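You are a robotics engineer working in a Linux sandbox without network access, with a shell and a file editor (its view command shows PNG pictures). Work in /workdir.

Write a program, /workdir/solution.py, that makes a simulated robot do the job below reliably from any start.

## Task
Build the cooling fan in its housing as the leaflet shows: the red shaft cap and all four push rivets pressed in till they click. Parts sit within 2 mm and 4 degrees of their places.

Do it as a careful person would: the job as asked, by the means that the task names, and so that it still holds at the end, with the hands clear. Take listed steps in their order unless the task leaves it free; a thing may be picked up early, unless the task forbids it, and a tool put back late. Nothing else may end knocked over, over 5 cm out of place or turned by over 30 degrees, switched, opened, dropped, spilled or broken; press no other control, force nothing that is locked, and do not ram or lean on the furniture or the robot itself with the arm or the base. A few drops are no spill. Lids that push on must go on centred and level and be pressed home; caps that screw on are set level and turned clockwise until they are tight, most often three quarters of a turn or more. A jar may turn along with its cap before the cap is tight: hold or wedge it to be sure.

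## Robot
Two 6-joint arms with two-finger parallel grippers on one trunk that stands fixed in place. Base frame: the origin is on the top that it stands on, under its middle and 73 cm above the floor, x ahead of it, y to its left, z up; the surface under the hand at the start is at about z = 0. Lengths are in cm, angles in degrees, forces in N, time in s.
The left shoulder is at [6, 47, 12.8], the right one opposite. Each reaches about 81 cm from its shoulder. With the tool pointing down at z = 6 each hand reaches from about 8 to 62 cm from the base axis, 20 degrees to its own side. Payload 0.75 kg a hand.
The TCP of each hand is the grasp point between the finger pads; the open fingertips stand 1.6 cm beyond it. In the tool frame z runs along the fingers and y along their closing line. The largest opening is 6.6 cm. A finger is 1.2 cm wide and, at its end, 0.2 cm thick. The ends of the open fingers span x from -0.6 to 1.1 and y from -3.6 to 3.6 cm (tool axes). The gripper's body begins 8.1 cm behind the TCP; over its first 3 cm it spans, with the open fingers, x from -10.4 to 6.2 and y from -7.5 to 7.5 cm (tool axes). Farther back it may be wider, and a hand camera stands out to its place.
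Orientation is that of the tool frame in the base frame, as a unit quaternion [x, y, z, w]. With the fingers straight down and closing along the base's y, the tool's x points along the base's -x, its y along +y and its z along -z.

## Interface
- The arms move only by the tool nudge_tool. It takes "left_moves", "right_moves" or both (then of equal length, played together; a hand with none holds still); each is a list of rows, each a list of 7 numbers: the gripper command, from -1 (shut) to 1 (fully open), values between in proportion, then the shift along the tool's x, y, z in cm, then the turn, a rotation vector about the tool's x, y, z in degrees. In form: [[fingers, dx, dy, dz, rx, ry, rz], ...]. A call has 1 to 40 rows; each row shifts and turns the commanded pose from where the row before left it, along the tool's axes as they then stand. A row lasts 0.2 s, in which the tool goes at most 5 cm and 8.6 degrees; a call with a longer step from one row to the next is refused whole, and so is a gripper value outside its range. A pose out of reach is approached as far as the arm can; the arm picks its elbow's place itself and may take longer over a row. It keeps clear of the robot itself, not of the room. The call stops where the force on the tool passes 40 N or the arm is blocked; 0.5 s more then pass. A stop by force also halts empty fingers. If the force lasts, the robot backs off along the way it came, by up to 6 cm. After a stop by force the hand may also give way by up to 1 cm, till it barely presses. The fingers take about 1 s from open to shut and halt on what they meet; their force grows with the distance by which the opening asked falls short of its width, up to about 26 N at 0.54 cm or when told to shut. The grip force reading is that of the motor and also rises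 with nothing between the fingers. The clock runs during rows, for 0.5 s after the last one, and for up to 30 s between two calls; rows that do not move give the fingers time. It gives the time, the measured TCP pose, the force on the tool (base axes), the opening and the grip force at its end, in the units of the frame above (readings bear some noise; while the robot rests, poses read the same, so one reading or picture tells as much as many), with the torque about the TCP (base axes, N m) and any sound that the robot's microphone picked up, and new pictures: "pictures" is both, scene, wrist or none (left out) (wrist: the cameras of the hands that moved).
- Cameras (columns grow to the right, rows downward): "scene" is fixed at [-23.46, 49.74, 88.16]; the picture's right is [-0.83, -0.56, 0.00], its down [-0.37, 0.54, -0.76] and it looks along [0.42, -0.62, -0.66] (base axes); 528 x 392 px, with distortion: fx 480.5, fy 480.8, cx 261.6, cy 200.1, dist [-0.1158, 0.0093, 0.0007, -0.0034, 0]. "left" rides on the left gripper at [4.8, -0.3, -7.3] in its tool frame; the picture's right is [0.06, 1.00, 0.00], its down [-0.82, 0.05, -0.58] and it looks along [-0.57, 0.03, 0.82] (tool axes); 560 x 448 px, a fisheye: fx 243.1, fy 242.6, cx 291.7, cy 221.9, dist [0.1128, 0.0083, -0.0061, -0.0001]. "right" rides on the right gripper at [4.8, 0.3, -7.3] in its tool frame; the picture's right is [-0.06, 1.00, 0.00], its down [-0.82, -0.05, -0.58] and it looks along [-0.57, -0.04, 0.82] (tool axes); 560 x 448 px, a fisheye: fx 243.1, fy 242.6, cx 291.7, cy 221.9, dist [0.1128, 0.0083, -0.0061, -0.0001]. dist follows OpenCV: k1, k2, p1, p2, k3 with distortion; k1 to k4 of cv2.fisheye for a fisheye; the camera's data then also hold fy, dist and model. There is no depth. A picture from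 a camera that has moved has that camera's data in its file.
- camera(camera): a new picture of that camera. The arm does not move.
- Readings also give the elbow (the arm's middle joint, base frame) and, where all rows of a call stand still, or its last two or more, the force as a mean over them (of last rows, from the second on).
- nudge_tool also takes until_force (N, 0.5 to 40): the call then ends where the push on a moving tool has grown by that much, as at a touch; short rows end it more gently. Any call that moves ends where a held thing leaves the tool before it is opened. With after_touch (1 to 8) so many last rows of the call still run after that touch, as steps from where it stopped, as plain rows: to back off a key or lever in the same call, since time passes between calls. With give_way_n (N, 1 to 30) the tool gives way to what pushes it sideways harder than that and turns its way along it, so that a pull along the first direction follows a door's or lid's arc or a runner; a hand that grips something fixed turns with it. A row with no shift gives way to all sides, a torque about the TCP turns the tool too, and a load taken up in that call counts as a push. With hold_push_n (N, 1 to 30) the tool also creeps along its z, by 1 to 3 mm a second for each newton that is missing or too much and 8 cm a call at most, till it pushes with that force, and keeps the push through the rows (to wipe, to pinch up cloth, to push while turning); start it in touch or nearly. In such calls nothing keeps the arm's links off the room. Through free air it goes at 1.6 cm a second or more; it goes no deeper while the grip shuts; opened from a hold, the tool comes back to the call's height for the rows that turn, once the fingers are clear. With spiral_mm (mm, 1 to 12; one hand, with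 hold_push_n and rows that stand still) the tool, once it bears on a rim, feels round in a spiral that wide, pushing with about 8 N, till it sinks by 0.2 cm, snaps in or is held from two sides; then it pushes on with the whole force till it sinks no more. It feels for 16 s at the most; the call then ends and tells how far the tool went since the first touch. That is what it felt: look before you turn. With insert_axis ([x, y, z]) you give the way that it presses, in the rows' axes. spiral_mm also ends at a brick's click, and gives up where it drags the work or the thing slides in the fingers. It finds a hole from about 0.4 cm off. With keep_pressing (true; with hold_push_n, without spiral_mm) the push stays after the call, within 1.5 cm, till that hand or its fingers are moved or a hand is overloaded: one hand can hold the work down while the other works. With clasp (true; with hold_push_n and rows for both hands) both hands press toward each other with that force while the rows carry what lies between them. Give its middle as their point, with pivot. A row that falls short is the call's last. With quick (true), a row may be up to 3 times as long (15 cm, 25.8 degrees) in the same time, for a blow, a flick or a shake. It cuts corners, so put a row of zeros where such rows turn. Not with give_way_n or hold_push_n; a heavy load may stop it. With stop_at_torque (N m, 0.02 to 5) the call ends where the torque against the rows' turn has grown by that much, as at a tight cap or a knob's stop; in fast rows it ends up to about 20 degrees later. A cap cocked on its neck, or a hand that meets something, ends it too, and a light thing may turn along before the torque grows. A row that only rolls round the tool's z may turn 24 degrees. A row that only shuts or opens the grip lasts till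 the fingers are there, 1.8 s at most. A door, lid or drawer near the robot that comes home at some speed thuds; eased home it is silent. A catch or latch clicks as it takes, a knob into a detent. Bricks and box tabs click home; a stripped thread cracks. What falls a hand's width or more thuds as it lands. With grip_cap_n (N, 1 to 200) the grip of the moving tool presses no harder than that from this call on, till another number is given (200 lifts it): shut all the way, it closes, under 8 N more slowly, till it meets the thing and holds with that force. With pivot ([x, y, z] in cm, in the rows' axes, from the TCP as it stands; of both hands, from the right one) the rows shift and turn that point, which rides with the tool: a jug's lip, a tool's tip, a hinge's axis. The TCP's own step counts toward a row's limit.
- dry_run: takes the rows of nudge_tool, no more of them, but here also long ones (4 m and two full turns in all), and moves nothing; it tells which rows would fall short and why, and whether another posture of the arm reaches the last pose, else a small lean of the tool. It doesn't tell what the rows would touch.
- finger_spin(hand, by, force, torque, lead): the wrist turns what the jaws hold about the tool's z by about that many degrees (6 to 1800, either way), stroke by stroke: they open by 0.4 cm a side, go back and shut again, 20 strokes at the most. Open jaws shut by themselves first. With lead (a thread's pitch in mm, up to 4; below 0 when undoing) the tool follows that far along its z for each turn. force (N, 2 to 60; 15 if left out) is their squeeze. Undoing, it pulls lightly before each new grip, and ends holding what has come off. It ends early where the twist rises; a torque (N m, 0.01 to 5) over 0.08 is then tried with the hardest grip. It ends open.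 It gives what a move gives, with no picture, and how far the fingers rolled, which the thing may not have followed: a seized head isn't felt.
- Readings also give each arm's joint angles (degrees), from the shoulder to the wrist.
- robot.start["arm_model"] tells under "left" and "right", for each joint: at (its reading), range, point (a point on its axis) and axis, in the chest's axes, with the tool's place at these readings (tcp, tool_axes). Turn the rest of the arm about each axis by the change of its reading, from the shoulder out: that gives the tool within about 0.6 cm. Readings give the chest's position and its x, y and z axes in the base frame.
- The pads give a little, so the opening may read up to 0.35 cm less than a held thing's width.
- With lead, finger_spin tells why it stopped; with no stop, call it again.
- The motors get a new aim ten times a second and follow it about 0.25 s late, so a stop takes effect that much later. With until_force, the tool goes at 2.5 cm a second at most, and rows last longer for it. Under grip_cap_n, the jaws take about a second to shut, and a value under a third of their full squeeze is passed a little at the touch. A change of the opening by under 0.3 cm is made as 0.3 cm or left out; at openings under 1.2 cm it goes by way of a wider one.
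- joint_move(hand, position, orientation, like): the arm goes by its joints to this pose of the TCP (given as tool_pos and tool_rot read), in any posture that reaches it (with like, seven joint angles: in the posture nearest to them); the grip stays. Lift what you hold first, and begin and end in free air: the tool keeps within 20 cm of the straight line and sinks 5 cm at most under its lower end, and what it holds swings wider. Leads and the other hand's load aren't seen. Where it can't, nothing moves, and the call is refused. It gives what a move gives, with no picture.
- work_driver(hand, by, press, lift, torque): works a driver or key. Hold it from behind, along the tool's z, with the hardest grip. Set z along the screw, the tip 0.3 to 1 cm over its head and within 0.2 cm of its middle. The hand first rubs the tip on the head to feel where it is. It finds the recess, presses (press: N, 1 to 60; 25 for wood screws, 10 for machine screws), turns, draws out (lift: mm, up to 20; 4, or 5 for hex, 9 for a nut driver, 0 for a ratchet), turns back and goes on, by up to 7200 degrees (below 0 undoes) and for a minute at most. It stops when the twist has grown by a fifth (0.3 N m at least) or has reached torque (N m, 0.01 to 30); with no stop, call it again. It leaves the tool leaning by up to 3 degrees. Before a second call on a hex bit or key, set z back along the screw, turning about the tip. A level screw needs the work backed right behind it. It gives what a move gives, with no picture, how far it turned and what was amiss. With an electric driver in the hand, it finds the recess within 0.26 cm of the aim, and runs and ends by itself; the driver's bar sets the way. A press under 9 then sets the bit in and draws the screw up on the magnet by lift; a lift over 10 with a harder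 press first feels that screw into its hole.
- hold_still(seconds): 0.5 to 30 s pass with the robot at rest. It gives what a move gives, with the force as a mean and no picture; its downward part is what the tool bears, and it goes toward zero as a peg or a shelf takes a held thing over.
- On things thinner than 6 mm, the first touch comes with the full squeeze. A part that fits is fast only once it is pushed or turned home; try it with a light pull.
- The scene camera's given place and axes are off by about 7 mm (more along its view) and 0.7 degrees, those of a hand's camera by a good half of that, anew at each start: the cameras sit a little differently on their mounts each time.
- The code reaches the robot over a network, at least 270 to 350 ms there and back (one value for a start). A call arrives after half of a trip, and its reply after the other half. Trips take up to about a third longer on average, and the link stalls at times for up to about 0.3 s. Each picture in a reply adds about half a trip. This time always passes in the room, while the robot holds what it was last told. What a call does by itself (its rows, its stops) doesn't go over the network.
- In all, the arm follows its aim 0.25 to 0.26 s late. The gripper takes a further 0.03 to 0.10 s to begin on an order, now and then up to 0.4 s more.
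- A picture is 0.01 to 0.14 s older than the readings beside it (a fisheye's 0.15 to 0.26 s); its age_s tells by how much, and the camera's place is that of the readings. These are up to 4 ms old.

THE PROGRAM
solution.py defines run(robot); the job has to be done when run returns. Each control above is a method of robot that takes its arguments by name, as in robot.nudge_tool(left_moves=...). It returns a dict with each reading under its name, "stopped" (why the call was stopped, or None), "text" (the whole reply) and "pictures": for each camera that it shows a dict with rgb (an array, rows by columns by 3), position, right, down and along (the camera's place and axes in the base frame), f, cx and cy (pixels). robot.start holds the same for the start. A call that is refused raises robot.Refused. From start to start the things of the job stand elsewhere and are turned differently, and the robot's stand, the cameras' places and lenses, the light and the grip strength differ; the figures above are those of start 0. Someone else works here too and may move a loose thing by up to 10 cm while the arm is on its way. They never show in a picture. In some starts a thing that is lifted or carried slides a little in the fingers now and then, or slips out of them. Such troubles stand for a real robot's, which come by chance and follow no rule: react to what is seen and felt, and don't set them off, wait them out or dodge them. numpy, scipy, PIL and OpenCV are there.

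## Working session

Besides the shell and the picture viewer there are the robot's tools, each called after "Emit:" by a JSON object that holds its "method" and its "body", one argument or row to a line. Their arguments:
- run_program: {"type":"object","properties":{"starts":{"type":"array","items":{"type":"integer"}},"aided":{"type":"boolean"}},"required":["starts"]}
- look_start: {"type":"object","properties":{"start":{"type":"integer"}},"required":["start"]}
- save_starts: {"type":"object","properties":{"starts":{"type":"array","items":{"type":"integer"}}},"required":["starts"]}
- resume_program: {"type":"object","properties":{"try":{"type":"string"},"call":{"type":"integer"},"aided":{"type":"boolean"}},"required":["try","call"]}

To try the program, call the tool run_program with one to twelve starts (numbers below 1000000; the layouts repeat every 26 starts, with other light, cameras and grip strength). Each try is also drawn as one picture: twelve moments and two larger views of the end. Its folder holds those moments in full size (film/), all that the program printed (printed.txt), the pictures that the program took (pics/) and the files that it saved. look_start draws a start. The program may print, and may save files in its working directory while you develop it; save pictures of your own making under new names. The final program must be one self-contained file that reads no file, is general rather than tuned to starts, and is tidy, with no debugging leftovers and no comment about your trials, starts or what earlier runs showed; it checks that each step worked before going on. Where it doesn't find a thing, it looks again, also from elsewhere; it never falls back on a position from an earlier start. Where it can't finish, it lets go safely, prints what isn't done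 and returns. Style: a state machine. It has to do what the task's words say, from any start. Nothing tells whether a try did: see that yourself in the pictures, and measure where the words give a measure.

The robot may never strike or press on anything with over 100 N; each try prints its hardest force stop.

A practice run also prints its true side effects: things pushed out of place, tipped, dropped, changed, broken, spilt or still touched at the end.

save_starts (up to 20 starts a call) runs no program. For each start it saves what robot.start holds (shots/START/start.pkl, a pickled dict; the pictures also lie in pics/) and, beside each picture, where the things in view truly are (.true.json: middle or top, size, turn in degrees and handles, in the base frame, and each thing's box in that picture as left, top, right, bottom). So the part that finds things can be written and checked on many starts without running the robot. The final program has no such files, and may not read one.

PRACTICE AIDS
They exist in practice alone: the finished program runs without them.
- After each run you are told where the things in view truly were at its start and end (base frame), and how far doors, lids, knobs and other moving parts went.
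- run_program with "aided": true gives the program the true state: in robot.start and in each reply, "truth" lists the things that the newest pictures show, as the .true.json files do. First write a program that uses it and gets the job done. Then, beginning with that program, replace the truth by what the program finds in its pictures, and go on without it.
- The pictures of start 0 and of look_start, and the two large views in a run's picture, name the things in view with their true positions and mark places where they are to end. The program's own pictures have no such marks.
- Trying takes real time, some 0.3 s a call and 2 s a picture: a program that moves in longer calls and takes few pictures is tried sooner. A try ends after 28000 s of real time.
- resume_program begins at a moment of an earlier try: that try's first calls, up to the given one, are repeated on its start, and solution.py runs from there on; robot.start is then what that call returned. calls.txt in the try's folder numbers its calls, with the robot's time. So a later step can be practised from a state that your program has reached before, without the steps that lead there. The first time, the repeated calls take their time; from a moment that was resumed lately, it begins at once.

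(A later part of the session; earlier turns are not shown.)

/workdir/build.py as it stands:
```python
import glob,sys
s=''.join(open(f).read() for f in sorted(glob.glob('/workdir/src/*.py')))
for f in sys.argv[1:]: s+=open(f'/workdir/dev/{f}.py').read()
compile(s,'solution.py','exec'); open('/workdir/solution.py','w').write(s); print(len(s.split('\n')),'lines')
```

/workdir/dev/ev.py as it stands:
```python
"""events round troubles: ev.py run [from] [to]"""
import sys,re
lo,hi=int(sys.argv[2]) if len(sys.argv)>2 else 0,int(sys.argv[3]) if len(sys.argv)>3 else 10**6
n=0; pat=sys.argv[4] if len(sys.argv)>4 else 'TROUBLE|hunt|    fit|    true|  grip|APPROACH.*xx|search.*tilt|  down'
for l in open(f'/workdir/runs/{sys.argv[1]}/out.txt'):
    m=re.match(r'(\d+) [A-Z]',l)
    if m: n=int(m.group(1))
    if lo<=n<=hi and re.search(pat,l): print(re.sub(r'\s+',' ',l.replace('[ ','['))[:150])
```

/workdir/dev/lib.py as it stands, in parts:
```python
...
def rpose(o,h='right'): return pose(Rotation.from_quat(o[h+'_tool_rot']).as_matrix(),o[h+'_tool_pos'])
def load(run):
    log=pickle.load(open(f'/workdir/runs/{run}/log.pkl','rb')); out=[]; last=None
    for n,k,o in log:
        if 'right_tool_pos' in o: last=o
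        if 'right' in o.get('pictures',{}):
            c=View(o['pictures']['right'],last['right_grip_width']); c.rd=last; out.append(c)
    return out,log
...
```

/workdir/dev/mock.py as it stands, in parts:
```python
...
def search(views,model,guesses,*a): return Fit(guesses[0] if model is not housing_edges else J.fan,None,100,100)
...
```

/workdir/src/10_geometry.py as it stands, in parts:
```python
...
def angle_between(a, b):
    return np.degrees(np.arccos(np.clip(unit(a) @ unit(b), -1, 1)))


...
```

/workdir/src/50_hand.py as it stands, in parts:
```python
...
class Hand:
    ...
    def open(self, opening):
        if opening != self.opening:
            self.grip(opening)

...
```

```bash
cd /workdir && cat > /tmp/drops.py <<'E'
import glob,re
for f in sorted(glob.glob('/workdir/runs/0[12]*_start*/out.txt')):
    L=open(f).read().split('\n'); st=None; lastT=None
    for i,l in enumerate(L):
        m=re.match(r'(\d+) ([A-Z_]+) (.*) t=',l)
        if m and m.group(2)!='RECOVER': st=m.groups()
        if 'TROUBLE' in l and ('left the tool' in l or 'injected drop' in l):
            nxt=[x for x in L[i+1:i+400] if re.search(r'^\s+T |hunt|true',x)][:3]
            print(f.split('/')[3],st[1],st[2],'nat' if 'left' in l else 'inj',' | '.join(re.sub(r'\s+',' ',x)[:48] for x in nxt[:1]))
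E
python /tmp/drops.py
```

```text
018_start42 ALIGN finger guard nat  T finger guard 34.7 -5.1 4.9 -68.0 0 [3.5, 6.2]
018_start45 CARRY rotor nat  T fan rotor 32.3 -4.8 4.8 -86.0 18 [1.6, 8.1]
018_start6 GRASP rotor nat  T fan rotor 35.5 -26.3 1.2 -81.0 0 [0.0, 2.4]
018_start6 CARRY rotor nat  T fan rotor 36.2 -11.3 5.3 -60.0 4 [3.7, 7.0]
019_start0 CARRY rotor inj  T fan rotor 36.6 -16.4 1.2 -84.0 0 [0.0, 2.4]
019_start0 CARRY shaft cap inj  T shaft cap 21.8 -6.8 0.8 -40.0 87 [-0.2, 1.8]
019_start13 CARRY rotor inj  T fan rotor 41.4 -20.7 1.2 -93.0 0 [0.0, 2.4]
019_start13 CARRY shaft cap inj  T shaft cap 35.3 -9.1 0.6 98.0 0 [0.0, 1.1]
019_start13 SET_DOWN shaft cap nat  T shaft cap 35.7 -20.8 0.7 -139.0 162 [-0.1, 1.
019_start13 ALIGN shaft cap inj  T shaft cap 42.7 -6.4 4.7 -155.0 180 [4.2, 5.3]
019_start13 CARRY finger guard inj  T finger guard 45.6 -20.4 3.1 38.0 19 [-0.3, 6.
019_start13 ALIGN push rivet inj  T push rivet 49.7 -2.8 0.7 -5.0 90 [-0.1, 1.4]
019_start13 ALIGN push rivet inj  T push rivet 37.7 2.8 1.1 -47.0 180 [0.0, 2.1]
019_start13 SET_DOWN push rivet inj  T push rivet 44.3 -23.5 0.7 66.0 90 [-0.3, 1.6]
019_start13 SET_DOWN push rivet nat  T push rivet 44.6 -23.1 0.7 -31.0 90 [-0.3, 1.6
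019_start2 CARRY rotor inj  T fan rotor 36.3 -11.4 5.1 -67.0 3 [3.5, 6.7]
019_start2 CARRY shaft cap inj  T shaft cap 19.7 -4.6 2.1 159.0 0 [1.5, 2.6]
019_start2 ALIGN shaft cap inj  T shaft cap 33.4 -10.5 2.1 -4.0 96 [1.2, 3.0]
019_start3 CARRY rotor inj  T fan rotor 38.3 -11.2 5.0 -101.0 3 [3.4, 6.6]
019_start3 CARRY shaft cap inj  T shaft cap 40.6 -23.7 0.6 -63.0 0 [0.0, 1.1]
019_start3 CARRY shaft cap inj  T shaft cap 39.0 -7.9 4.0 -48.0 0 [3.4, 4.5]
019_start3 ALIGN finger guard inj  T finger guard 37.2 -6.4 5.2 107.0 0 [3.8, 6.5]
019_start3 CARRY push rivet inj  T push rivet 46.0 -5.4 0.7 98.0 90 [-0.1, 1.4]
019_start5 CARRY rotor inj  T fan rotor 32.7 -16.8 1.2 -88.0 0 [0.0, 2.4]
019_start5 ALIGN shaft cap inj  T shaft cap 34.8 -3.8 4.2 -42.0 90 [3.3, 5.1]
019_start5 CARRY shaft cap inj  T shaft cap 36.8 -24.1 0.6 62.0 180 [0.0, 1.1]
019_start9 ALIGN rotor inj  T fan rotor 39.1 -0.7 4.9 -46.0 27 [1.2, 8.5]
019_start9 ALIGN shaft cap inj  T shaft cap 39.5 -0.4 4.1 6.0 0 [3.6, 4.7]
019_start9 CARRY finger guard inj  T finger guard 32.0 -21.5 1.4 -154.0 0 [0.0, 2.
019_start9 CARRY push rivet inj  T push rivet 62.0 4.1 0.7 -161.0 90 [-0.1, 1.4]
019_start9 CARRY push rivet inj  T push rivet 33.2 6.7 0.7 121.0 90 [-0.3, 1.6]
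019_start9 GRASP push rivet nat  T fan housing 40.9 -1.0 2.1 -177.0 0 [0.0, 4.2]
019_start9 SET_DOWN push rivet inj  T push rivet 30.6 -20.3 0.7 63.0 90 [-0.1, 1.4]
020_start0 ALIGN shaft cap inj  T shaft cap 29.6 -3.1 4.3 134.0 26 [3.4, 5.3]
020_start0 ALIGN push rivet inj  T push rivet 35.6 1.1 4.1 -71.0 0 [3.0, 5.1]
020_start0 CARRY push rivet inj  T push rivet 37.3 -15.0 0.7 -81.0 90 [-0.1, 1.4
020_start13 ALIGN shaft cap inj  T shaft cap 38.9 -9.3 0.6 129.0 180 [0.0, 1.1]
020_start2 INSERT push rivet inj  T push rivet 40.0 -4.3 4.1 -178.0 0 [3.0, 5.1]
020_start2 ALIGN push rivet inj  T push rivet 29.9 -2.1 4.1 -131.0 0 [3.0, 5.1]
020_start2 ALIGN push rivet inj  T push rivet 37.8 -14.7 4.1 137.0 0 [3.0, 5.1]
020_start3 ALIGN shaft cap inj  T shaft cap 32.8 -8.8 4.3 -34.0 21 [3.5, 5.2]
020_start3 ALIGN push rivet inj  T push rivet 35.7 -2.3 4.1 130.0 0 [3.0, 5.1]
020_start3 CARRY push rivet inj  T push rivet 44.6 -25.3 0.7 53.0 90 [-0.1, 1.4]
020_start5 ALIGN rotor inj  T fan rotor 35.4 -3.2 4.9 -71.0 14 [1.9, 7.9]
020_start5 INSERT shaft cap inj  T shaft cap 35.7 -3.3 4.1 -40.0 0 [3.6, 4.7]
020_start5 ALIGN push rivet inj  T push rivet 41.1 -8.5 4.3 -107.0 0 [3.2, 5.3]
020_start9 CARRY finger guard inj  T finger guard 39.2 -12.6 3.1 105.0 19 [-0.3, 6
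020_start9 CARRY push rivet inj  T push rivet 45.9 -7.5 0.7 -70.0 90 [-0.1, 1.4]
020_start9 INSERT push rivet inj  T push rivet 34.4 5.1 4.1 18.0 0 [3.0, 5.1]
021_start35 CARRY finger guard nat  T finger guard 39.9 1.6 5.2 89.0 0 [3.8, 6.5]
021_start43 CARRY finger guard nat  T finger guard 40.0 -25.3 1.4 -170.0 0 [0.0, 2.
021_start47 CARRY finger guard nat  T finger guard 35.3 -22.8 1.4 170.0 0 [0.0, 2.7
021_start47 GRASP finger guard nat  T finger guard 35.7 -22.6 1.4 174.0 0 [0.0, 2.7
022_start60 SET_DOWN push rivet nat  T push rivet 29.1 -24.0 0.6 -165.0 89 [-0.3, 1.
022_start68 CARRY finger guard nat  T finger guard 35.7 -17.8 1.4 -68.0 0 [0.0, 2.7
022_start72 SET_DOWN push rivet nat  T push rivet 25.2 -20.9 0.7 -133.0 90 [-0.3, 1.
023_start6 CARRY push rivet nat  T push rivet 49.2 -26.1 1.1 102.0 180 [0.0, 2.1
024_start96 CARRY rotor nat  T fan rotor 36.4 -17.2 1.2 -110.0 0 [0.0, 2.4]
025_start12 CARRY push rivet nat  T push rivet 12.5 -37.9 1.1 -95.0 180 [0.0, 2.1
027_start12 CARRY push rivet nat  T push rivet 4.8 -12.5 0.7 99.0 90 [-0.3, 1.6]
027_start17 GRASP finger guard nat  T finger guard 27.8 -43.1 1.4 -136.0 0 [0.0, 2.
028_start12 CARRY shaft cap inj  T shaft cap 19.5 -10.4 2.1 -138.0 180 [1.5, 2.6
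028_start12 CARRY push rivet inj  T push rivet 36.4 -16.2 1.1 -25.0 180 [0.0, 2.1
028_start21 CARRY shaft cap inj  T shaft cap 30.2 -12.6 0.6 -31.0 0 [0.0, 1.1]
028_start21 CARRY push rivet inj  T push rivet 40.3 -12.8 0.7 -120.0 90 [-0.1, 1.
028_start23 CARRY push rivet inj  T push rivet 28.1 -5.2 5.7 57.0 90 [4.7, 6.6]
028_start23 CARRY push rivet nat  T push rivet 45.6 14.7 0.7 176.0 90 [-0.1, 1.4]
028_start25 ALIGN push rivet inj  T push rivet 40.1 -3.9 4.1 149.0 0 [3.0, 5.1]
028_start25 CARRY push rivet inj  T push rivet 38.8 -20.1 1.1 -20.0 180 [0.0, 2.1
028_start29 ALIGN shaft cap inj  T shaft cap 29.1 -6.4 0.8 10.0 87 [0.0, 1.6]
028_start31 CARRY shaft cap inj  T shaft cap 34.5 -2.4 4.0 -43.0 0 [3.4, 4.5]
028_start31 ALIGN push rivet inj  T push rivet 40.3 2.3 4.5 -60.0 34 [3.2, 5.9]
```

```bash
cd /workdir && cat src/70_plan.py; cat dev/mock.py | head -80
```

```text
# ---------------------------------------------------------------------------
# Finding things on the table
# ---------------------------------------------------------------------------

CELL = 0.15
PLAN_XS = np.arange(-6, 62, CELL)
PLAN_YS = np.arange(-57, 55, CELL)
REACH = 72.0
BOARD_WIDTH = 42.0
BOARD_HEIGHT = 29.7
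BOARD_SLOPE = 63.4
SLAB_TOP = 1.6
PAD_LOAD_TOP = 5.4
SWEEP_RADIUS = 11.0
SWEEP_HEIGHTS = np.arange(0.6, 8.3, 0.35)


@dataclass(frozen=True)
class Mark:
    """The round outline by which a part is picked out, however it lies."""
    radius: float
    sign: int
    channel: int
    clearness: float                    # the least share of it that shows
    height: float                       # the most by which its middle stands over what the part lies on
    tint: float = -1.0                  # the channel's least value in its middle


def overlook(view, points):
    """How well a view shows points: best from near by and straight above."""
    ray = view.camera[:3, 3] - points
    distance = np.linalg.norm(ray, axis=-1)
    return (np.maximum(ray[..., 2], 0) / distance) ** 12 * (25 / distance) ** 4


def best_views(views, point, count):
    around = point + lattice([-0.9, 0, 0.9], [-0.9, 0, 0.9], [0])
    return sorted(views, key=lambda view: -overlook(view, point) * view.sees(around).mean() ** 8)[:count]


def conceal(views, solids):
    """Mark what the solids hide in the views."""
    for view, solid in product(views, solids):
        corners = solid.corners()
        points = np.linspace(corners[:, None], corners[None], 9).reshape(-1, 3)
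        pixels = np.clip(view.project(points), -300, 900).astype(np.float32)
        view.cover(cv2.convexHull(pixels)[:, 0], 1)


def blurred(image, width):
    return cv2.GaussianBlur(image, (0, 0), width / CELL)


def cell_position(row, column):
    return np.array([PLAN_XS[0] + CELL * row, PLAN_YS[0] + CELL * column])


def values_at(image, positions):
    return ndimage.map_coordinates(image, ((positions - cell_position(0, 0)) / CELL).T, order=0, mode="nearest")


class Plan:
    """The table from above, pieced together from views."""

    def __init__(self, views, shoulder, z=0.6):
        self.grid = np.stack(np.broadcast_arrays(PLAN_XS[:, None], PLAN_YS[None, :], z), -1)
        self.in_reach = np.linalg.norm(self.grid[..., :2] - shoulder[:2], axis=-1) < REACH
        total, weight = 0, 0
        for view in views:
            colour, clear = view.plan(self.grid)
            share = clear * overlook(view, self.grid)
            total, weight = total + colour * share[..., None], weight + share
        self.seen = weight > 1e-7
        colour = np.where(self.seen[..., None], total / np.maximum(weight, 1e-7)[..., None], 1).astype(np.float32)
        red, green, blue = np.moveaxis(colour, -1, 0)
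        level = colour.mean(-1)
        self.darkness = -np.log(level + 0.1)
        self.gleam = cv2.morphologyEx(blurred(np.log(colour.min(-1) + 0.1), 0.12), cv2.MORPH_TOPHAT,
                                      cv2.getStructuringElement(cv2.MORPH_ELLIPSE, (int(1.5 / CELL) | 1,) * 2))
        self.blueness = (blue - red) / (level + 0.3)
        self.redness = (red - np.maximum(green, blue)) / (level + 0.3)

    def outside(self, solids, margin):
        """Cells that were seen and lie clear of the solids."""
        clear = self.seen.copy()
        for solid in solids:
            clear &= solid.distance(self.grid) > margin
        return clear

    def spots(self, feature, radius, around, solids, count):
        """Places where a feature, over a disc, most exceeds its values on a circle round it."""
        soft = blurred(feature, 0.15 * around)
        angles = np.radians(np.arange(0, 360, 30))
        steps = np.round(around / CELL * np.c_[np.cos(angles), np.sin(angles)]).astype(int)
        surround = np.sort([np.roll(soft, step, (0, 1)) for step in steps], axis=0)[-4]
        score = np.where(self.outside(solids, 0.0) & self.in_reach, blurred(feature, radius / 2) - surround, 0)
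        peaks = np.argwhere((score == ndimage.maximum_filter(score, int(2 * around / CELL))) & (score > 0.04))
        return [cell_position(*peak) for peak in sorted(peaks, key=lambda peak: -score[tuple(peak)])[:count]]

    def doubt(self, spot):
        """How unlike a bright speck on the bare table a spot looks."""
        inside, around = (ring(radius, 0, 60, 0, centre=spot)[:, :2] for radius in (0.3, 1.75))
        prominence = values_at(self.gleam, inside).mean() - np.percentile(values_at(self.gleam, around), 95)
        shade = np.median(values_at(self.darkness, around))
        return max(0.14 - prominence, 0) + 0.4 * (max(shade - 0.2, 0) + 1 - values_at(self.seen, around).mean())

    def boards(self):
        """The leaflets, by their lower edges: long straight steps from the table up to warm white paper."""
        paper = blurred(np.clip(-self.blueness, -0.1, 0.1) * 4 - np.clip(self.darkness, -0.5, 0.1), 0.2)
        reach = int(0.45 / CELL)
        step = np.tanh((np.roll(paper, -reach, 0) - np.roll(paper, reach, 0)) / 0.25)
        step *= ndimage.minimum_filter(self.seen, 4 * reach)
        found = []
        for _ in range(2):
            options = []
            for slant in np.tan(np.radians(np.arange(-14, 14.1, 0.5))):
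                shear = np.array([[1, 0, 0], [-slant, 1, slant * len(PLAN_YS) / 2]])
                sheared = cv2.warpAffine(step, shear, step.shape[::-1], flags=cv2.INTER_LINEAR | cv2.WARP_INVERSE_MAP)
                score = ndimage.uniform_filter1d(sheared, int(BOARD_WIDTH / CELL), axis=1, mode="constant") - 0.3
                row, column = np.unravel_index(score.argmax(), score.shape)
                options.append((score.max(), *cell_position(shear[1] @ [column, row, 1], column), slant))
            score, x, y, slant = max(options)
            if score < 0:
                break
            found.append(board(placed(x - 0.3, y, 0, np.degrees(np.arctan(slant)))))
            step[:, np.abs(PLAN_YS - y) < BOARD_WIDTH / 2 + 1] = 0
        return found

    def boxes(self, solids):
        """Solids round the slate-grey racks and pads, and round what may stand on the wide ones."""
        clear = self.outside(solids, 0.8)
        ground = cv2.resize(ndimage.percentile_filter(self.darkness[::10, ::10], 30, size=19), clear.shape[::-1])
        tint = blurred(self.blueness, 0.2)
        slate = clear & (self.darkness > ground + 0.27) & (tint > np.median(tint[clear & self.in_reach]) + 0.027)
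        slate = slate.astype(np.uint8)
        for operation, size in ((cv2.MORPH_OPEN, 0.7), (cv2.MORPH_CLOSE, 4.0), (cv2.MORPH_OPEN, 2.2)):
            slate = cv2.morphologyEx(slate, operation, np.ones((int(size / CELL) | 1,) * 2))
        found = []
        for outline in cv2.findContours(slate, cv2.RETR_EXTERNAL, cv2.CHAIN_APPROX_SIMPLE)[0]:
            middle, size, angle = cv2.minAreaRect(outline[..., ::-1].copy())
            where, half = placed(*cell_position(*middle), 0, angle), np.array(size) * CELL / 2
            if half.max() > 2.5:
                found.append(Solid(where, *half - 0.1, SLAB_TOP))
            if half.min() > 3:
                found.append(Solid(where, *half - 1.1, PAD_LOAD_TOP))
        return found


def board(foot):
    """A leaflet that leans back from its lower edge."""
    return Solid(foot @ turn(Y * -BOARD_SLOPE) @ shift(BOARD_HEIGHT / 2), BOARD_HEIGHT / 2, BOARD_WIDTH / 2, 0)


def search(views, model, guesses, window, spread, reaches=(4, 3, 2, 2)):
    """The best fit near any of the guessed poses."""
    starts = [start for view in views[:3] for start in best_guesses(view, model, guesses, window)]
    stray = 0.01 if len(views) == 1 else 1.5
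    return best_fit(fit_pose(views, model, start, spread, reaches, stray=stray) for start in starts)


def in_sight(view, points, screens):
    """Which points neither the fingers nor any of these solids hide."""
    return view.sees(points) & ~np.any([solid.blocks(view.camera[:3, 3], points) for solid in screens], axis=0)


def drop(points, supports):
    """How far points are from the table or from the nearest of these solids."""
    return np.min([points[..., 2], *(solid.distance(points) for solid in supports)], axis=0)


def sweep(views, mark, centre, screens, supports):
    """The points in space near a centre round which the views show a part's mark, the clearest first."""
    steps = np.arange(-SWEEP_RADIUS - mark.radius, SWEEP_RADIUS + mark.radius, CELL)
    grid = np.stack(np.meshgrid(centre[0] + steps, centre[1] + steps, SWEEP_HEIGHTS, indexing="ij"), -1)
    votes, voters, tint = 0, 0, 0
    for view in views:
        index, clear = view.indices(view.project(grid)), in_sight(view, grid, screens)
        image = view.channels[mark.channel] / ndimage.gaussian_filter(0.3 + 0.7 * view.channels[GREY], 3)
        image = ndimage.gaussian_filter(ndimage.gaussian_filter(image, 1)[index], (0.6, 0.6, 0))
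        slope_x, slope_y = np.gradient(image, axis=(0, 1))
        tint += clear * (ndimage.gaussian_filter(view.channels[mark.channel], 2)[index] - mark.tint)
        for x, y, _ in ring(1, 0, 16, 0)[:, POINT].tolist():
            across, along = slope_x * x + slope_y * y, slope_x * y - slope_y * x
            vote = mark.sign * across if mark.sign else np.abs(across) - np.abs(along)
            back = -round(mark.radius * x / CELL), -round(mark.radius * y / CELL)
            votes += np.roll(clear * vote / np.hypot(np.hypot(across, along), 0.04), back, (0, 1))
            voters += np.roll(clear, back, (0, 1))
    score = votes / (voters + 24) * (tint > 0) * (drop(grid, supports) < mark.height)
    best = score.max(2)
    peaks = np.argwhere((best == ndimage.maximum_filter(best, int(1.6 / CELL))) & (best > mark.clearness))
    peaks = sorted(map(tuple, peaks), key=lambda peak: -best[peak])
    return [grid[peak][score[peak].argmax()] for peak in peaks]
"""kinematic dry run of the state machine with true places instead of pictures"""
exec(open('/workdir/dev/lib.py').read())
from layouts import layout
FRICTION_PLAY*=0; SAG_AT_REST*=0; SAG_PER_LEVER*=0
class Refused(Exception): pass
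class Mock:
    Refused=Refused
    def __init__(s,n):
        s.start=pickle.load(open(f'/workdir/shots/{n}/start.pkl','rb')); s.T=rpose(s.start); s.w=6.6; s.calls=0; s.rows=0; s.job=None
    def reply(s,text=''):
        s.calls+=1
        return dict(right_tool_pos=s.T[:3,3].copy(),right_tool_rot=Rotation.from_matrix(s.T[:3,:3]).as_quat(),right_grip_width=s.w,text=text,stopped=None,t=0,right_ft_force=[0,0,0],pictures=s.start['pictures'])
    def joint_move(s,hand,position,orientation): return s.reply()
    def dry_run(s,**k): return s.reply()
    def nudge_tool(s,right_moves,**k):
        for r in right_moves:
            assert np.linalg.norm(r[1:4])<=5 and np.linalg.norm(r[4:])<=8.6,r
            s.T=s.T@pose(turn(r[4:])[:3,:3],r[1:4]); s.rows+=1
        s.w=(r[0]+1)*3.3
        if s.w==0: s.w=np.mean(s.job.grip.widths)
        return s.reply()
def lowest(j,solids):
    return clearance(j.hand.tool[None],j.hand.opening,solids)[0]
class MJ(Job):
    def learn_fingers(s): s.go_to_lookout(64,36,-5); s.calibration.finger_fit=1; return State.SURVEY
    def find_fan(s,v): t=[t for t in s.L if t['name']=='fan housing'][0]; s.fan=placed(*t['centre'][:2],0,t['yaw']); return True
    def map(s):
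        s.loose=[]; s.boxes=[]; s.boards=[]
        for t in s.L:
            w=placed(*t['centre'][:2],0,t['yaw']); n=t['name']
            if 'leaflet' in n: s.boards.append(board(w@turn(Z*90)@shift(-9.95)))
            elif n=='rivet rack': s.boxes.append(Solid(w,9.1,1.9,1.6))
            elif n=='grey parts pad': s.boxes+=[Solid(w,6.4,10.5,1.6),Solid(w,5.4,9.5,5.4)]
            for p in (ROTOR,CAP,GUARD,RIVET):
                if n.endswith(p.name): s.loose.append(Thing(p,(w@shift(-.59) if p is RIVET else w)@p.rest))
        if not any(b.where[1,3]<0 for b in s.boards): s.boards.append(board(shift(47.4+5*any(t['centre'][0]>34 for t in s.L if t['name']=='grey parts pad'),-22)))
        return State.CHOOSE
    def fit_held(s,v): return True
    def fit_fan(s,v,m): return Fit(s.fan,None,100,100)
    def press(s): s.hand.clicks+=1; return State.RELEASE
    def travel(s,tools,costs,*a):
        i=super().travel(tools,costs,*a)
        if costs[i]>np.min(costs)+1e-9: s.note.append('[alt %.2f>%.2f]'%(costs[i],np.min(costs)))
        s.last=costs[i]; return i
    def grasp(s):
        g=s.grip; room=clearance(g.tool[None],g.opening,s.solids())[0]
        s.note.append('%s%s%.1f'%(s.thing.part.name.split()[-1][:2],'L' if g.widths==LEANING_GRIP.widths else '[%d,%.1f,l%d]'%(abs(wrapped(heading((inverse(s.thing.place)@g.tool)[:3,1])-90,180)),carry(inverse(s.thing.place)@g.tool,TIP)[0],angle_between(g.tool[:3,2],-Z)) if not g.fits else ':',s.last)+('(%.2f)'%room if room<.6 else '')); return super().grasp()
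    def slide_fan(s): s.note.append('SLIDE'); s.fan=shift(*s.slide)@s.fan; s.slid+=s.slide; return State.APPROACH
    def carry(s): o=super().carry(); s.note.append('>%.1f'%s.last); return o
class FV:
    channels=np.zeros((4,1,1)); project=lambda s,p:p; indices=lambda s,p:(0,0)
Hand.look=lambda s:(s._nudge([s.aim]),FV())[1]
def search(views,model,guesses,*a): return Fit(guesses[0] if model is not housing_edges else J.fan,None,100,100)
def locate(part,views,place,window): return Fit(place@part.rest,None,100,100)
Job.sees_seated=lambda s,v:True
def add(s,v,f): s.sightings.append(1); return f.pose
Calibration.add_sighting=add
for n in map(int,sys.argv[1:] if __name__=='__main__' else []):
    r=Mock(n); J=MJ(r); r.job=J; J.L=layout(n); J.note=[]; t0=time.time(); J.run(); print(n,r.calls,r.rows,'%.0fs'%(time.time()-t0),' '.join(J.note),flush=True)
```

```bash
cd /workdir && cat > /tmp/slips.py <<'E'
exec(open('/workdir/dev/lib.py').read())
for run in ['023_start6','025_start12','027_start12','028_start23','022_start60','022_start72','024_start96','022_start68','021_start43','021_start35']:
    log=pickle.load(open(f'/workdir/runs/{run}/log.pkl','rb'))
    for i,(n,k,o) in enumerate(log):
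        if o.get('stopped') and 'left the tool' in o['stopped']:
            prev=[x for x in log[:i] if 'right_tool_pos' in x[2]][-1][2]
            rows=np.array(k['right_moves']); r=int(o['stopped'].split('row ')[1].split()[0])
            print(run,i,'from',prev['right_tool_pos'],'at',o['right_tool_pos'],'rows',r,len(rows),'step',np.linalg.norm(rows[max(r-4,0):r,1:4],axis=1).round(1),np.linalg.norm(rows[max(r-4,0):r,4:],axis=1).round(0),'dist',np.linalg.norm(rows[:r,1:4],axis=1).sum().round(1),'t',prev['t'],o['t'],'tilt',round(angle_between(rpose(o)[:3,2],-Z)))
E
python /tmp/slips.py
```

```text
023_start6 254 from [39.75, -29.54, 5.09] at [34.81, -16.58, 11.98] rows 20 33 step [1.5 1.5 1.5 1.5] [5. 5. 5. 5.] dist 34.9 t 452.3 458.0 tilt 12
025_start12 301 from [36.55, -30.22, 4.73] at [31.23, -4.51, 12.15] rows 23 27 step [1.9 1.8 1.8 1.8] [5. 5. 6. 6.] dist 38.3 t 484.5 490.7 tilt 28
027_start12 454 from [31.9, -18.87, 5.49] at [26.42, -15.73, 10.1] rows 13 32 step [0.8 0.7 0.6 0.5] [5. 5. 5. 5.] dist 16.9 t 756.1 760.4 tilt 33
028_start23 280 from [35.18, -22.1, 5.96] at [32.64, -4.44, 12.68] rows 35 40 step [0.7 0.7 0.7 0.7] [5. 5. 5. 5.] dist 28.4 t 525.5 534.2 tilt 37
022_start60 294 from [29.03, -23.13, 3.86] at [29.32, -23.07, 2.68] rows 3 3 step [0.8 0.8 0. ] [0. 0. 0.] dist 1.6 t 512.0 514.0 tilt 21
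022_start72 332 from [26.92, -21.5, 3.53] at [26.94, -21.47, 3.36] rows 1 3 step [0.8] [0.] dist 0.8 t 564.4 565.2 tilt 2
024_start96 83 from [34.23, -23.68, 6.32] at [33.62, -11.82, 9.45] rows 7 12 step [2.3 2.3 2.3 2.3] [0. 0. 0. 0.] dist 15.0 t 179.5 182.9 tilt 2
022_start68 187 from [33.71, -23.33, 6.52] at [37.56, -13.78, 9.88] rows 6 10 step [2.7 2.6 2.5 2.3] [0. 0. 0. 0.] dist 14.1 t 330.4 333.5 tilt 5
021_start43 152 from [28.41, -42.92, 6.7] at [42.31, -21.54, 11.23] rows 12 19 step [2.5 2.5 2.5 2.5] [4. 4. 4. 4.] dist 28.3 t 305.9 310.5 tilt 5
021_start35 207 from [39.05, -0.51, 9.93] at [40.22, 2.98, 10.66] rows 5 6 step [2.2 1.3 1.1 0.4] [2. 2. 2. 1.] dist 5.7 t 426.9 430.2 tilt 16
```

```bash
cd /workdir && cat dev/recorder.py; for r in 028_start23:270:284 025_start12:292:304 027_start12:445:457 023_start6:245:257; do IFS=: read a b c <<< $r; echo $a; sed -n "${b},${c}p" runs/$a/calls.txt | cut -c1-110; done
```

```text
# ---- development only ----
import pickle, time, traceback, sys, os
np.set_printoptions(precision=2, suppress=True, linewidth=200)
_OUT = []
def say(*a):
    with open('out.txt', 'a') as f:
        print(*a, file=f)
class Recorder:
    def __init__(s, robot):
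        s._r = robot; s.Refused = robot.Refused; s.start = robot.start; s.log = [('start', None, s._slim(robot.start))]; s.truth = {}
        s._note(robot.start)
    def _note(s, o):
        if o.get('truth'): s.truth = o['truth']
    def _slim(s, o):
        o = dict(o); o['pictures'] = {k: {a: b for a, b in p.items() if a != 'rgb'} for k, p in o.get('pictures', {}).items()}
        return o
    def __getattr__(s, name):
        f = getattr(s._r, name)
        def call(**k):
            try: o = f(**k)
            except s.Refused as e:
                s.log.append((name, k, {'refused': str(e)})); say('REFUSED', name, e); raise
            s.log.append((name, k, s._slim(o))); s._note(o)
            return o
        return call
    def save(s):
        pickle.dump(s.log, open('log.pkl', 'wb'))
def recorded(body):
    def run(robot):
        r = Recorder(robot)
        try: body(r)
        except Exception:
            say(traceback.format_exc()); print('EXCEPTION', traceback.format_exc()[-300:])
        finally: r.save()
    return run
028_start23
270 515.0 s nudge_tool
271 516.3 s nudge_tool
272 517.5 s nudge_tool
273 518.8 s nudge_tool
274 520.1 s nudge_tool
275 521.3 s nudge_tool
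276 522.8 s nudge_tool
277 524.4 s nudge_tool
278 525.5 s joint_move
279 526.0 s dry_run
280 534.2 s nudge_tool
281 535.4 s nudge_tool
282 536.5 s joint_move
283 537.3 s dry_run
284 546.1 s nudge_tool
025_start12
292 475.6 s nudge_tool
293 476.8 s nudge_tool
294 478.0 s nudge_tool
295 479.2 s nudge_tool
296 480.4 s nudge_tool
297 481.9 s nudge_tool
298 483.5 s nudge_tool
299 484.5 s joint_move
300 484.9 s dry_run
301 490.7 s nudge_tool
302 491.9 s nudge_tool
303 492.9 s joint_move
304 493.7 s dry_run
027_start12
445 746.8 s nudge_tool
446 748.0 s nudge_tool
447 749.2 s nudge_tool
448 750.4 s nudge_tool
449 751.5 s nudge_tool
450 752.9 s nudge_tool
451 755.1 s nudge_tool
452 756.1 s joint_move
453 756.5 s dry_run
454 760.4 s nudge_tool
455 761.6 s nudge_tool
456 763.4 s nudge_tool
457 764.4 s joint_move
023_start6
245 435.7 s dry_run
246 444.3 s nudge_tool
247 445.5 s nudge_tool
248 446.8 s nudge_tool
249 448.0 s nudge_tool
250 449.3 s nudge_tool
251 450.7 s nudge_tool
252 452.3 s nudge_tool
253 452.7 s dry_run
254 458.0 s nudge_tool
255 459.2 s nudge_tool
256 460.3 s joint_move
257 461.2 s dry_run
```

```bash
cd /workdir && cat > /tmp/c.py <<'E'
import pickle
for run,a,b in [('028_start23',273,283),('025_start12',294,303)]:
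    log=pickle.load(open(f'/workdir/runs/{run}/log.pkl','rb'))
    for i in range(a,b):
        n,k,o=log[i]; print(run,i,n,{x:(len(y) if x=='right_moves' else y) for x,y in k.items() if x not in('position','orientation')},k.get('right_moves',[[None]])[0][0],o.get('t'),o.get('right_grip_width'),o.get('right_grasp_force'),o.get('heard'))
E
python /tmp/c.py
```

```text
028_start23 273 nudge_tool {'right_moves': 2, 'pictures': 'none'} -0.33333333333333326 518.8 2.19 0.1 None
028_start23 274 nudge_tool {'right_moves': 2, 'pictures': 'none'} -0.33333333333333326 520.1 2.19 0.0 None
028_start23 275 nudge_tool {'right_moves': 2, 'pictures': 'none'} -0.33333333333333326 521.3 2.19 0.2 None
028_start23 276 nudge_tool {'right_moves': 2, 'pictures': 'none', 'grip_cap_n': 200} -1.0 522.8 1.19 33.5 None
028_start23 277 nudge_tool {'right_moves': 4, 'pictures': 'none'} -1.0 524.4 1.19 32.8 None
028_start23 278 joint_move {'hand': 'right'} None 525.5 1.19 32.7 None
028_start23 279 dry_run {'right_moves': 37} -1.0 None None None None
028_start23 280 nudge_tool {'right_moves': 40, 'pictures': 'none'} -1.0 534.2 0.0 25.6 None
028_start23 281 nudge_tool {'right_moves': 2, 'pictures': 'none'} -1.0 535.4 0.0 26.2 None
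028_start23 282 joint_move {'hand': 'right'} None 536.5 0.0 25.8 None
025_start12 294 nudge_tool {'right_moves': 2, 'pictures': 'none'} -0.33333333333333326 478.0 2.18 0.1 None
025_start12 295 nudge_tool {'right_moves': 2, 'pictures': 'none'} -0.33333333333333326 479.2 2.18 0.0 None
025_start12 296 nudge_tool {'right_moves': 2, 'pictures': 'none'} -0.33333333333333326 480.4 2.18 0.1 None
025_start12 297 nudge_tool {'right_moves': 2, 'pictures': 'none', 'grip_cap_n': 200} -1.0 481.9 1.15 33.3 None
025_start12 298 nudge_tool {'right_moves': 4, 'pictures': 'none'} -1.0 483.5 1.15 33.0 None
025_start12 299 joint_move {'hand': 'right'} None 484.5 1.15 33.4 None
025_start12 300 dry_run {'right_moves': 22} -1.0 None None None None
025_start12 301 nudge_tool {'right_moves': 27, 'pictures': 'none'} -1.0 490.7 0.0 26.2 thud
025_start12 302 nudge_tool {'right_moves': 2, 'pictures': 'none'} -1.0 491.9 0.0 25.8 None
```

```bash
cd /workdir && cat > dev/squirt.py <<'E'
"""squirt.py run gripcall lastcall cap: a throwaway program that repeats a recorded grip and carry with another squeeze"""
import pickle,sys
run,a,b,cap=sys.argv[1],int(sys.argv[2]),int(sys.argv[3]),float(sys.argv[4])
log=pickle.load(open(f'/workdir/runs/{run}/log.pkl','rb'))
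calls=[(n,dict(k)) for n,k,o in log[a:b+1]]
calls[0][1]['grip_cap_n']=cap
open('/workdir/solution.py','w').write(f'''CALLS={calls!r}
def run(robot):
    for n,k in CALLS:
        o=getattr(robot,n)(**k)
        if n!='dry_run': print(n,o['t'],o['right_tool_pos'],o['right_grip_width'],o['right_grasp_force'],o['stopped'],o.get('heard'))
    robot.hold_still(seconds=5)
''')
E
python dev/squirt.py 028_start23 276 280 8
```

```text
(no output)
```

Emit:
{"method": "resume_program", "body": {
  "try": "028_start23",
  "call": 275,
  "aided": true
}}

```text
start 23: the program ran to its end; ended at 536 s after 6 calls; force stops 0; side effects: none; picture: runs/029_start23/film.png
truly, at the start (base frame, cm): fan housing middle [31.4, -4.3, 2.1], turned -35.0 degrees; fan rotor middle [34.5, -21.5, 1.2], turned -90.0 degrees; finger guard middle [35.3, -35.0, 1.4], turned 93.0 degrees; shaft cap middle [43.7, -0.3, 0.6], turned 166.0 degrees; push rivet middle [12.6, -9.1, 0.7], turned 27.0 degrees; push rivet middle [42.6, -23.3, 0.7], turned 91.0 degrees; push rivet middle [24.6, -15.6, 0.7], turned 3.0 degrees; push rivet middle [25.9, -20.6, 0.7], turned -26.0 degrees; board transformer middle [29.0, 11.2, 2.9], turned 0.0 degrees; terminal block middle [22.0, 11.2, 2.0], turned -90.0 degrees; rivet rack middle [19.0, -9.0, 0.8], turned -90.0 degrees; finned rectifier middle [37.0, 11.3, 3.0], turned 0.0 degrees; grey parts pad middle [30.0, 14.5, 1.1], turned -90.0 degrees; control card middle [36.5, 17.9, 3.2], turned 180.0 degrees; cartridge fuse middle [28.5, 17.8, 1.7], turned -90.0 degrees; cartridge fuse middle [22.5, 17.8, 1.7], turned -90.0 degrees
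truly, at the end (base frame, cm): fan housing middle [31.1, -4.5, 2.1], turned -35.0 degrees; fan rotor middle [31.1, -4.5, 2.2], turned -93.0 degrees; finger guard middle [31.1, -4.4, 4.8], turned 145.0 degrees; shaft cap middle [31.1, -4.5, 4.0], turned 176.0 degrees; push rivet middle [12.6, -9.1, 0.7], turned 27.0 degrees; push rivet middle [42.6, -23.3, 0.7], turned 91.0 degrees; push rivet middle [33.2, -28.5, 0.7], turned -4.0 degrees; push rivet middle [25.9, -20.6, 0.7], turned -26.0 degrees; rivet rack middle [19.0, -9.0, 0.8], turned -90.0 degrees; cooling fan leaflet middle [57.4, -22.0, 13.3], turned -90.0 degrees; power board leaflet middle [57.4, 35.0, 13.3], turned -90.0 degrees; pink parts pad middle [30.0, 55.5, 0.6], turned -90.0 degrees; finned rectifier middle [37.0, 11.3, 3.0], turned 0.0 degrees; control card middle [36.5, 17.9, 3.2], turned 180.0 degrees; board transformer middle [29.0, 11.2, 2.9], turned 0.0 degrees; cartridge fuse middle [28.5, 17.8, 1.7], turned -90.0 degrees
nudge_tool 523.2 [35.13, -22.12, 2.82] 1.24 7.5 None None
nudge_tool 524.9 [35.19, -22.17, 5.87] 1.24 7.8 None None
joint_move 525.9 [35.24, -22.08, 5.99] 1.24 7.1 None None
nudge_tool 530.1 [35.12, -17.69, 12.98] 0.0 10.9 stopped in row 13 (right hand): the held thing left the tool; the commanded pose is now the measured one thud
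```

```bash
cd /workdir && python dev/squirt.py 028_start23 276 280 200
```

```text
(no output)
```

Emit:
{"method": "resume_program", "body": {
  "try": "028_start23",
  "call": 275,
  "aided": true
}}

```text
start 23: the program ran to its end; ended at 541 s after 6 calls; force stops 0; side effects: fan rivet3 is still touched; picture: runs/030_start23/film.png
truly, at the start (base frame, cm): fan housing middle [31.4, -4.3, 2.1], turned -35.0 degrees; fan rotor middle [34.5, -21.5, 1.2], turned -90.0 degrees; finger guard middle [35.3, -35.0, 1.4], turned 93.0 degrees; shaft cap middle [43.7, -0.3, 0.6], turned 166.0 degrees; push rivet middle [12.6, -9.1, 0.7], turned 27.0 degrees; push rivet middle [42.6, -23.3, 0.7], turned 91.0 degrees; push rivet middle [24.6, -15.6, 0.7], turned 3.0 degrees; push rivet middle [25.9, -20.6, 0.7], turned -26.0 degrees; board transformer middle [29.0, 11.2, 2.9], turned 0.0 degrees; terminal block middle [22.0, 11.2, 2.0], turned -90.0 degrees; rivet rack middle [19.0, -9.0, 0.8], turned -90.0 degrees; finned rectifier middle [37.0, 11.3, 3.0], turned 0.0 degrees; grey parts pad middle [30.0, 14.5, 1.1], turned -90.0 degrees; control card middle [36.5, 17.9, 3.2], turned 180.0 degrees; cartridge fuse middle [28.5, 17.8, 1.7], turned -90.0 degrees; cartridge fuse middle [22.5, 17.8, 1.7], turned -90.0 degrees
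truly, at the end (base frame, cm): fan housing middle [31.1, -4.5, 2.1], turned -35.0 degrees; fan rotor middle [31.1, -4.5, 2.2], turned -93.0 degrees; finger guard middle [31.1, -4.4, 4.8], turned 145.0 degrees; shaft cap middle [31.1, -4.5, 4.0], turned 176.0 degrees; push rivet middle [12.6, -9.1, 0.7], turned 27.0 degrees; push rivet middle [42.6, -23.3, 0.7], turned 91.0 degrees; push rivet middle [30.4, 1.6, 11.1], turned 163.0 degrees; push rivet middle [25.9, -20.6, 0.7], turned -26.0 degrees; board transformer middle [29.0, 11.2, 2.9], turned 0.0 degrees; finned rectifier middle [37.0, 11.3, 3.0], turned 0.0 degrees; terminal block middle [22.0, 11.2, 2.0], turned -90.0 degrees; grey parts pad middle [30.0, 14.5, 1.1], turned -90.0 degrees; rivet rack middle [19.0, -9.0, 0.8], turned -90.0 degrees; control card middle [36.5, 17.9, 3.2], turned 180.0 degrees; cartridge fuse middle [28.5, 17.8, 1.7], turned -90.0 degrees; cartridge fuse middle [22.5, 17.8, 1.7], turned -90.0 degrees
nudge_tool 522.8 [35.16, -22.1, 2.79] 1.19 33.2 None None
nudge_tool 524.4 [35.14, -22.12, 5.87] 1.19 33.5 None None
joint_move 525.5 [35.18, -22.1, 5.96] 1.19 32.8 None None
nudge_tool 534.6 [30.78, -0.3, 13.13] 1.19 33.1 None None
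```

```bash
cd /workdir && python build.py >/dev/null && cat runs/023_start6/printed.txt | head -20; python dev/ev.py 023_start6 254 420 'TROUBLE|hunt|    fit|    true|  grip|APPROACH|search.*tilt|  down|board|  T ' | head -50; cat dev/layouts.py | head -30
```

```text
CARRY: stopped in row 20 (right hand): the held thing left the tool; the commanded pose is now the measured one
CHECK: the push rivet is not home
PRESS: stopped in row 5 (right hand): the force on the tool passed its limit at 43 N (the readings are from after the stop); the commanded pose is now the measured one
GRASP: the fingers have missed their hold
GRASP: the fingers have missed their hold
APPROACH: there is no room to take the push rivet
APPROACH: there is no room to take the push rivet
SEEK: there is no clear way to go
SURVEY: there is no clear way to go
SURVEY: there is no clear way to go
SURVEY: there is no clear way to go
SURVEY: there is no clear way to go
SURVEY: there is no clear way to go
SURVEY: there is no clear way to go
SURVEY: there is no clear way to go
SURVEY: there is no clear way to go
FINISH: there is no clear way to go
Not done: 1 of the 4 push rivets.
 grip 255 0.0 22.2 
 hunt 279 lead [-0.81 -10.83] cpu 11 
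 fit 70 0.56 [-5.97 -1.44 5.15] tilt 127 
 fit 152 0.50 [-4.9 -4.22 4.12] tilt 81 
 true 
279 APPROACH push rivet t=522 
 search 283 rivet_edges 62 0.91 at [19.17 -16.23 0.71] tilt 90 d [-0.02 0.09 0.06] flat 
283 APPROACH push rivet t=543 
 grip 292 1.35 27.5 
 T push rivet 18.0 -16.1 3.7 -57.0 90 [3.1, 4.4] 
 T push rivet 30.4 -23.3 0.7 -129.0 90 [-0.1, 1.4] 
300 APPROACH push rivet t=570 
 search 304 rivet_edges 60 0.88 at [31.57 -23.85 0.62] tilt 90 d [-0.04 -0.13 0.04] flat 
304 APPROACH push rivet t=574 
 grip 314 1.17 27.9 
 T push rivet 30.4 -23.3 3.6 -130.0 90 [2.8, 4.4] 
 T push rivet 40.2 1.0 7.2 -153.0 0 [6.2, 8.3] 
 T push rivet 40.4 0.8 5.4 -153.0 0 [4.4, 6.5] 
 T push rivet 40.4 1.0 4.1 -152.0 1 [3.0, 5.2] 
 T fan housing 35.6 -5.1 2.1 98.0 0 [0.0, 4.2] 
 T fan rotor 35.7 -5.1 2.2 -50.0 0 [1.0, 3.4] 
 T finger guard 35.6 -5.1 4.9 -82.0 0 [3.5, 6.2] 
 T shaft cap 35.6 -5.1 4.0 -180.0 0 [3.5, 4.6] 
 T push rivet 40.1 0.8 4.1 -157.0 5 [2.9, 5.2] 
 T fan housing 35.2 -5.6 2.1 98.0 0 [0.0, 4.2] 
 T fan rotor 35.2 -5.6 2.2 -49.0 0 [1.0, 3.4] 
 T finger guard 35.1 -5.7 4.9 -82.0 0 [3.5, 6.2] 
 T shaft cap 35.2 -5.6 4.0 -180.0 0 [3.5, 4.6] 
 T push rivet 39.6 0.3 4.1 -162.0 0 [3.0, 5.1] 
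 grip 343 0.0 21.9 
356 APPROACH push rivet t=663 
 search 360 rivet_edges 39 0.70 at [15.47 -11.84 0.67] tilt 90 d [-0.02 0.1 0.05] flat 
360 APPROACH push rivet t=671 
 down 370 [-0.02 0.02 0.02] [-2.8, -3.8, 4.7] 
 grip 371 1.17 28.0 
 T push rivet 14.6 -11.5 3.7 -36.0 90 [3.0, 4.3] 
 T push rivet 29.3 -1.5 7.3 -157.0 0 [6.2, 8.3] 
 T push rivet 29.2 -1.3 5.4 -157.0 0 [4.3, 6.4] 
 T push rivet 29.3 -1.2 4.1 -157.0 0 [3.0, 5.1] 
 T push rivet 29.2 -1.3 4.0 -158.0 2 [2.9, 5.0] 
 T push rivet 29.1 -1.4 4.0 -157.0 0 [2.9, 5.0] 
395 APPROACH push rivet t=726 
 search 400 rivet_edges 51 0.88 at [45.7 -1.76 0.81] tilt 90 d [-0.05 -0.01 0.13] flat 
400 APPROACH push rivet t=740 
 grip 407 1.38 28.0 
 T push rivet 44.7 -1.4 3.4 50.0 90 [2.7, 4.1] 
 T push rivet 43.5 -30.0 0.7 31.0 90 [-0.1, 1.4] 
415 APPROACH push rivet t=763 
 search 419 rivet_edges 53 0.95 at [44.37 -30.38 0.67] tilt 90 d [0.18 0.02 0.11] flat 
419 APPROACH push rivet t=768 
import json,numpy as np
def layout(s):
    seen={}
    for c in ['scene','right','left']:
        for t in json.load(open(f'/workdir/shots/{s}/pics/000_{c}.true.json'))['things']: seen[(t['name'],tuple(t['centre']))]=t
    L=list(seen.values()); g=lambda n:[t for t in L if t['name']==n]
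    if not g('rivet rack'):
        p=g('grey parts pad')[0]; L.append(dict(name='rivet rack',centre=[p['centre'][0]-11,p['centre'][1]-23.5,.8],yaw=-90,size=[18,3.6,1.5]))
    return L
def boxd(t,p,half=None):
    a=np.radians(t['yaw']); d=np.array(p[:2])-t['centre'][:2]; l=np.abs([d@[np.cos(a),np.sin(a)],d@[-np.sin(a),np.cos(a)]])-np.array(t['size'][:2])/2
    return np.linalg.norm(np.maximum(l,0))+min(l.max(),0)
if __name__=='__main__':
  for s in range(26):
    L=layout(s); g=lambda n:[t for t in L if t['name']==n]; f=lambda n:(g(n)[0]['centre'][:2]+[int(g(n)[0]['yaw'])] if g(n) else None)
    near=[]
    for t in g('push rivet')+g('shaft cap'):
        d,n=min((boxd(u,t['centre']),u['name']) for u in L if u is not t and u['name'] not in('fan rotor','finger guard'))
        if d<3.5: near.append('%s-%s %.1f'%(t['name'][-3:],n[-7:],d))
    print(s,'H',f('fan housing'),'leaf',f('cooling fan leaflet'),'nb',f('power board leaflet'),'pad',f('grey parts pad'),'rack',f('rivet rack'),len(g('push rivet')),near)
```

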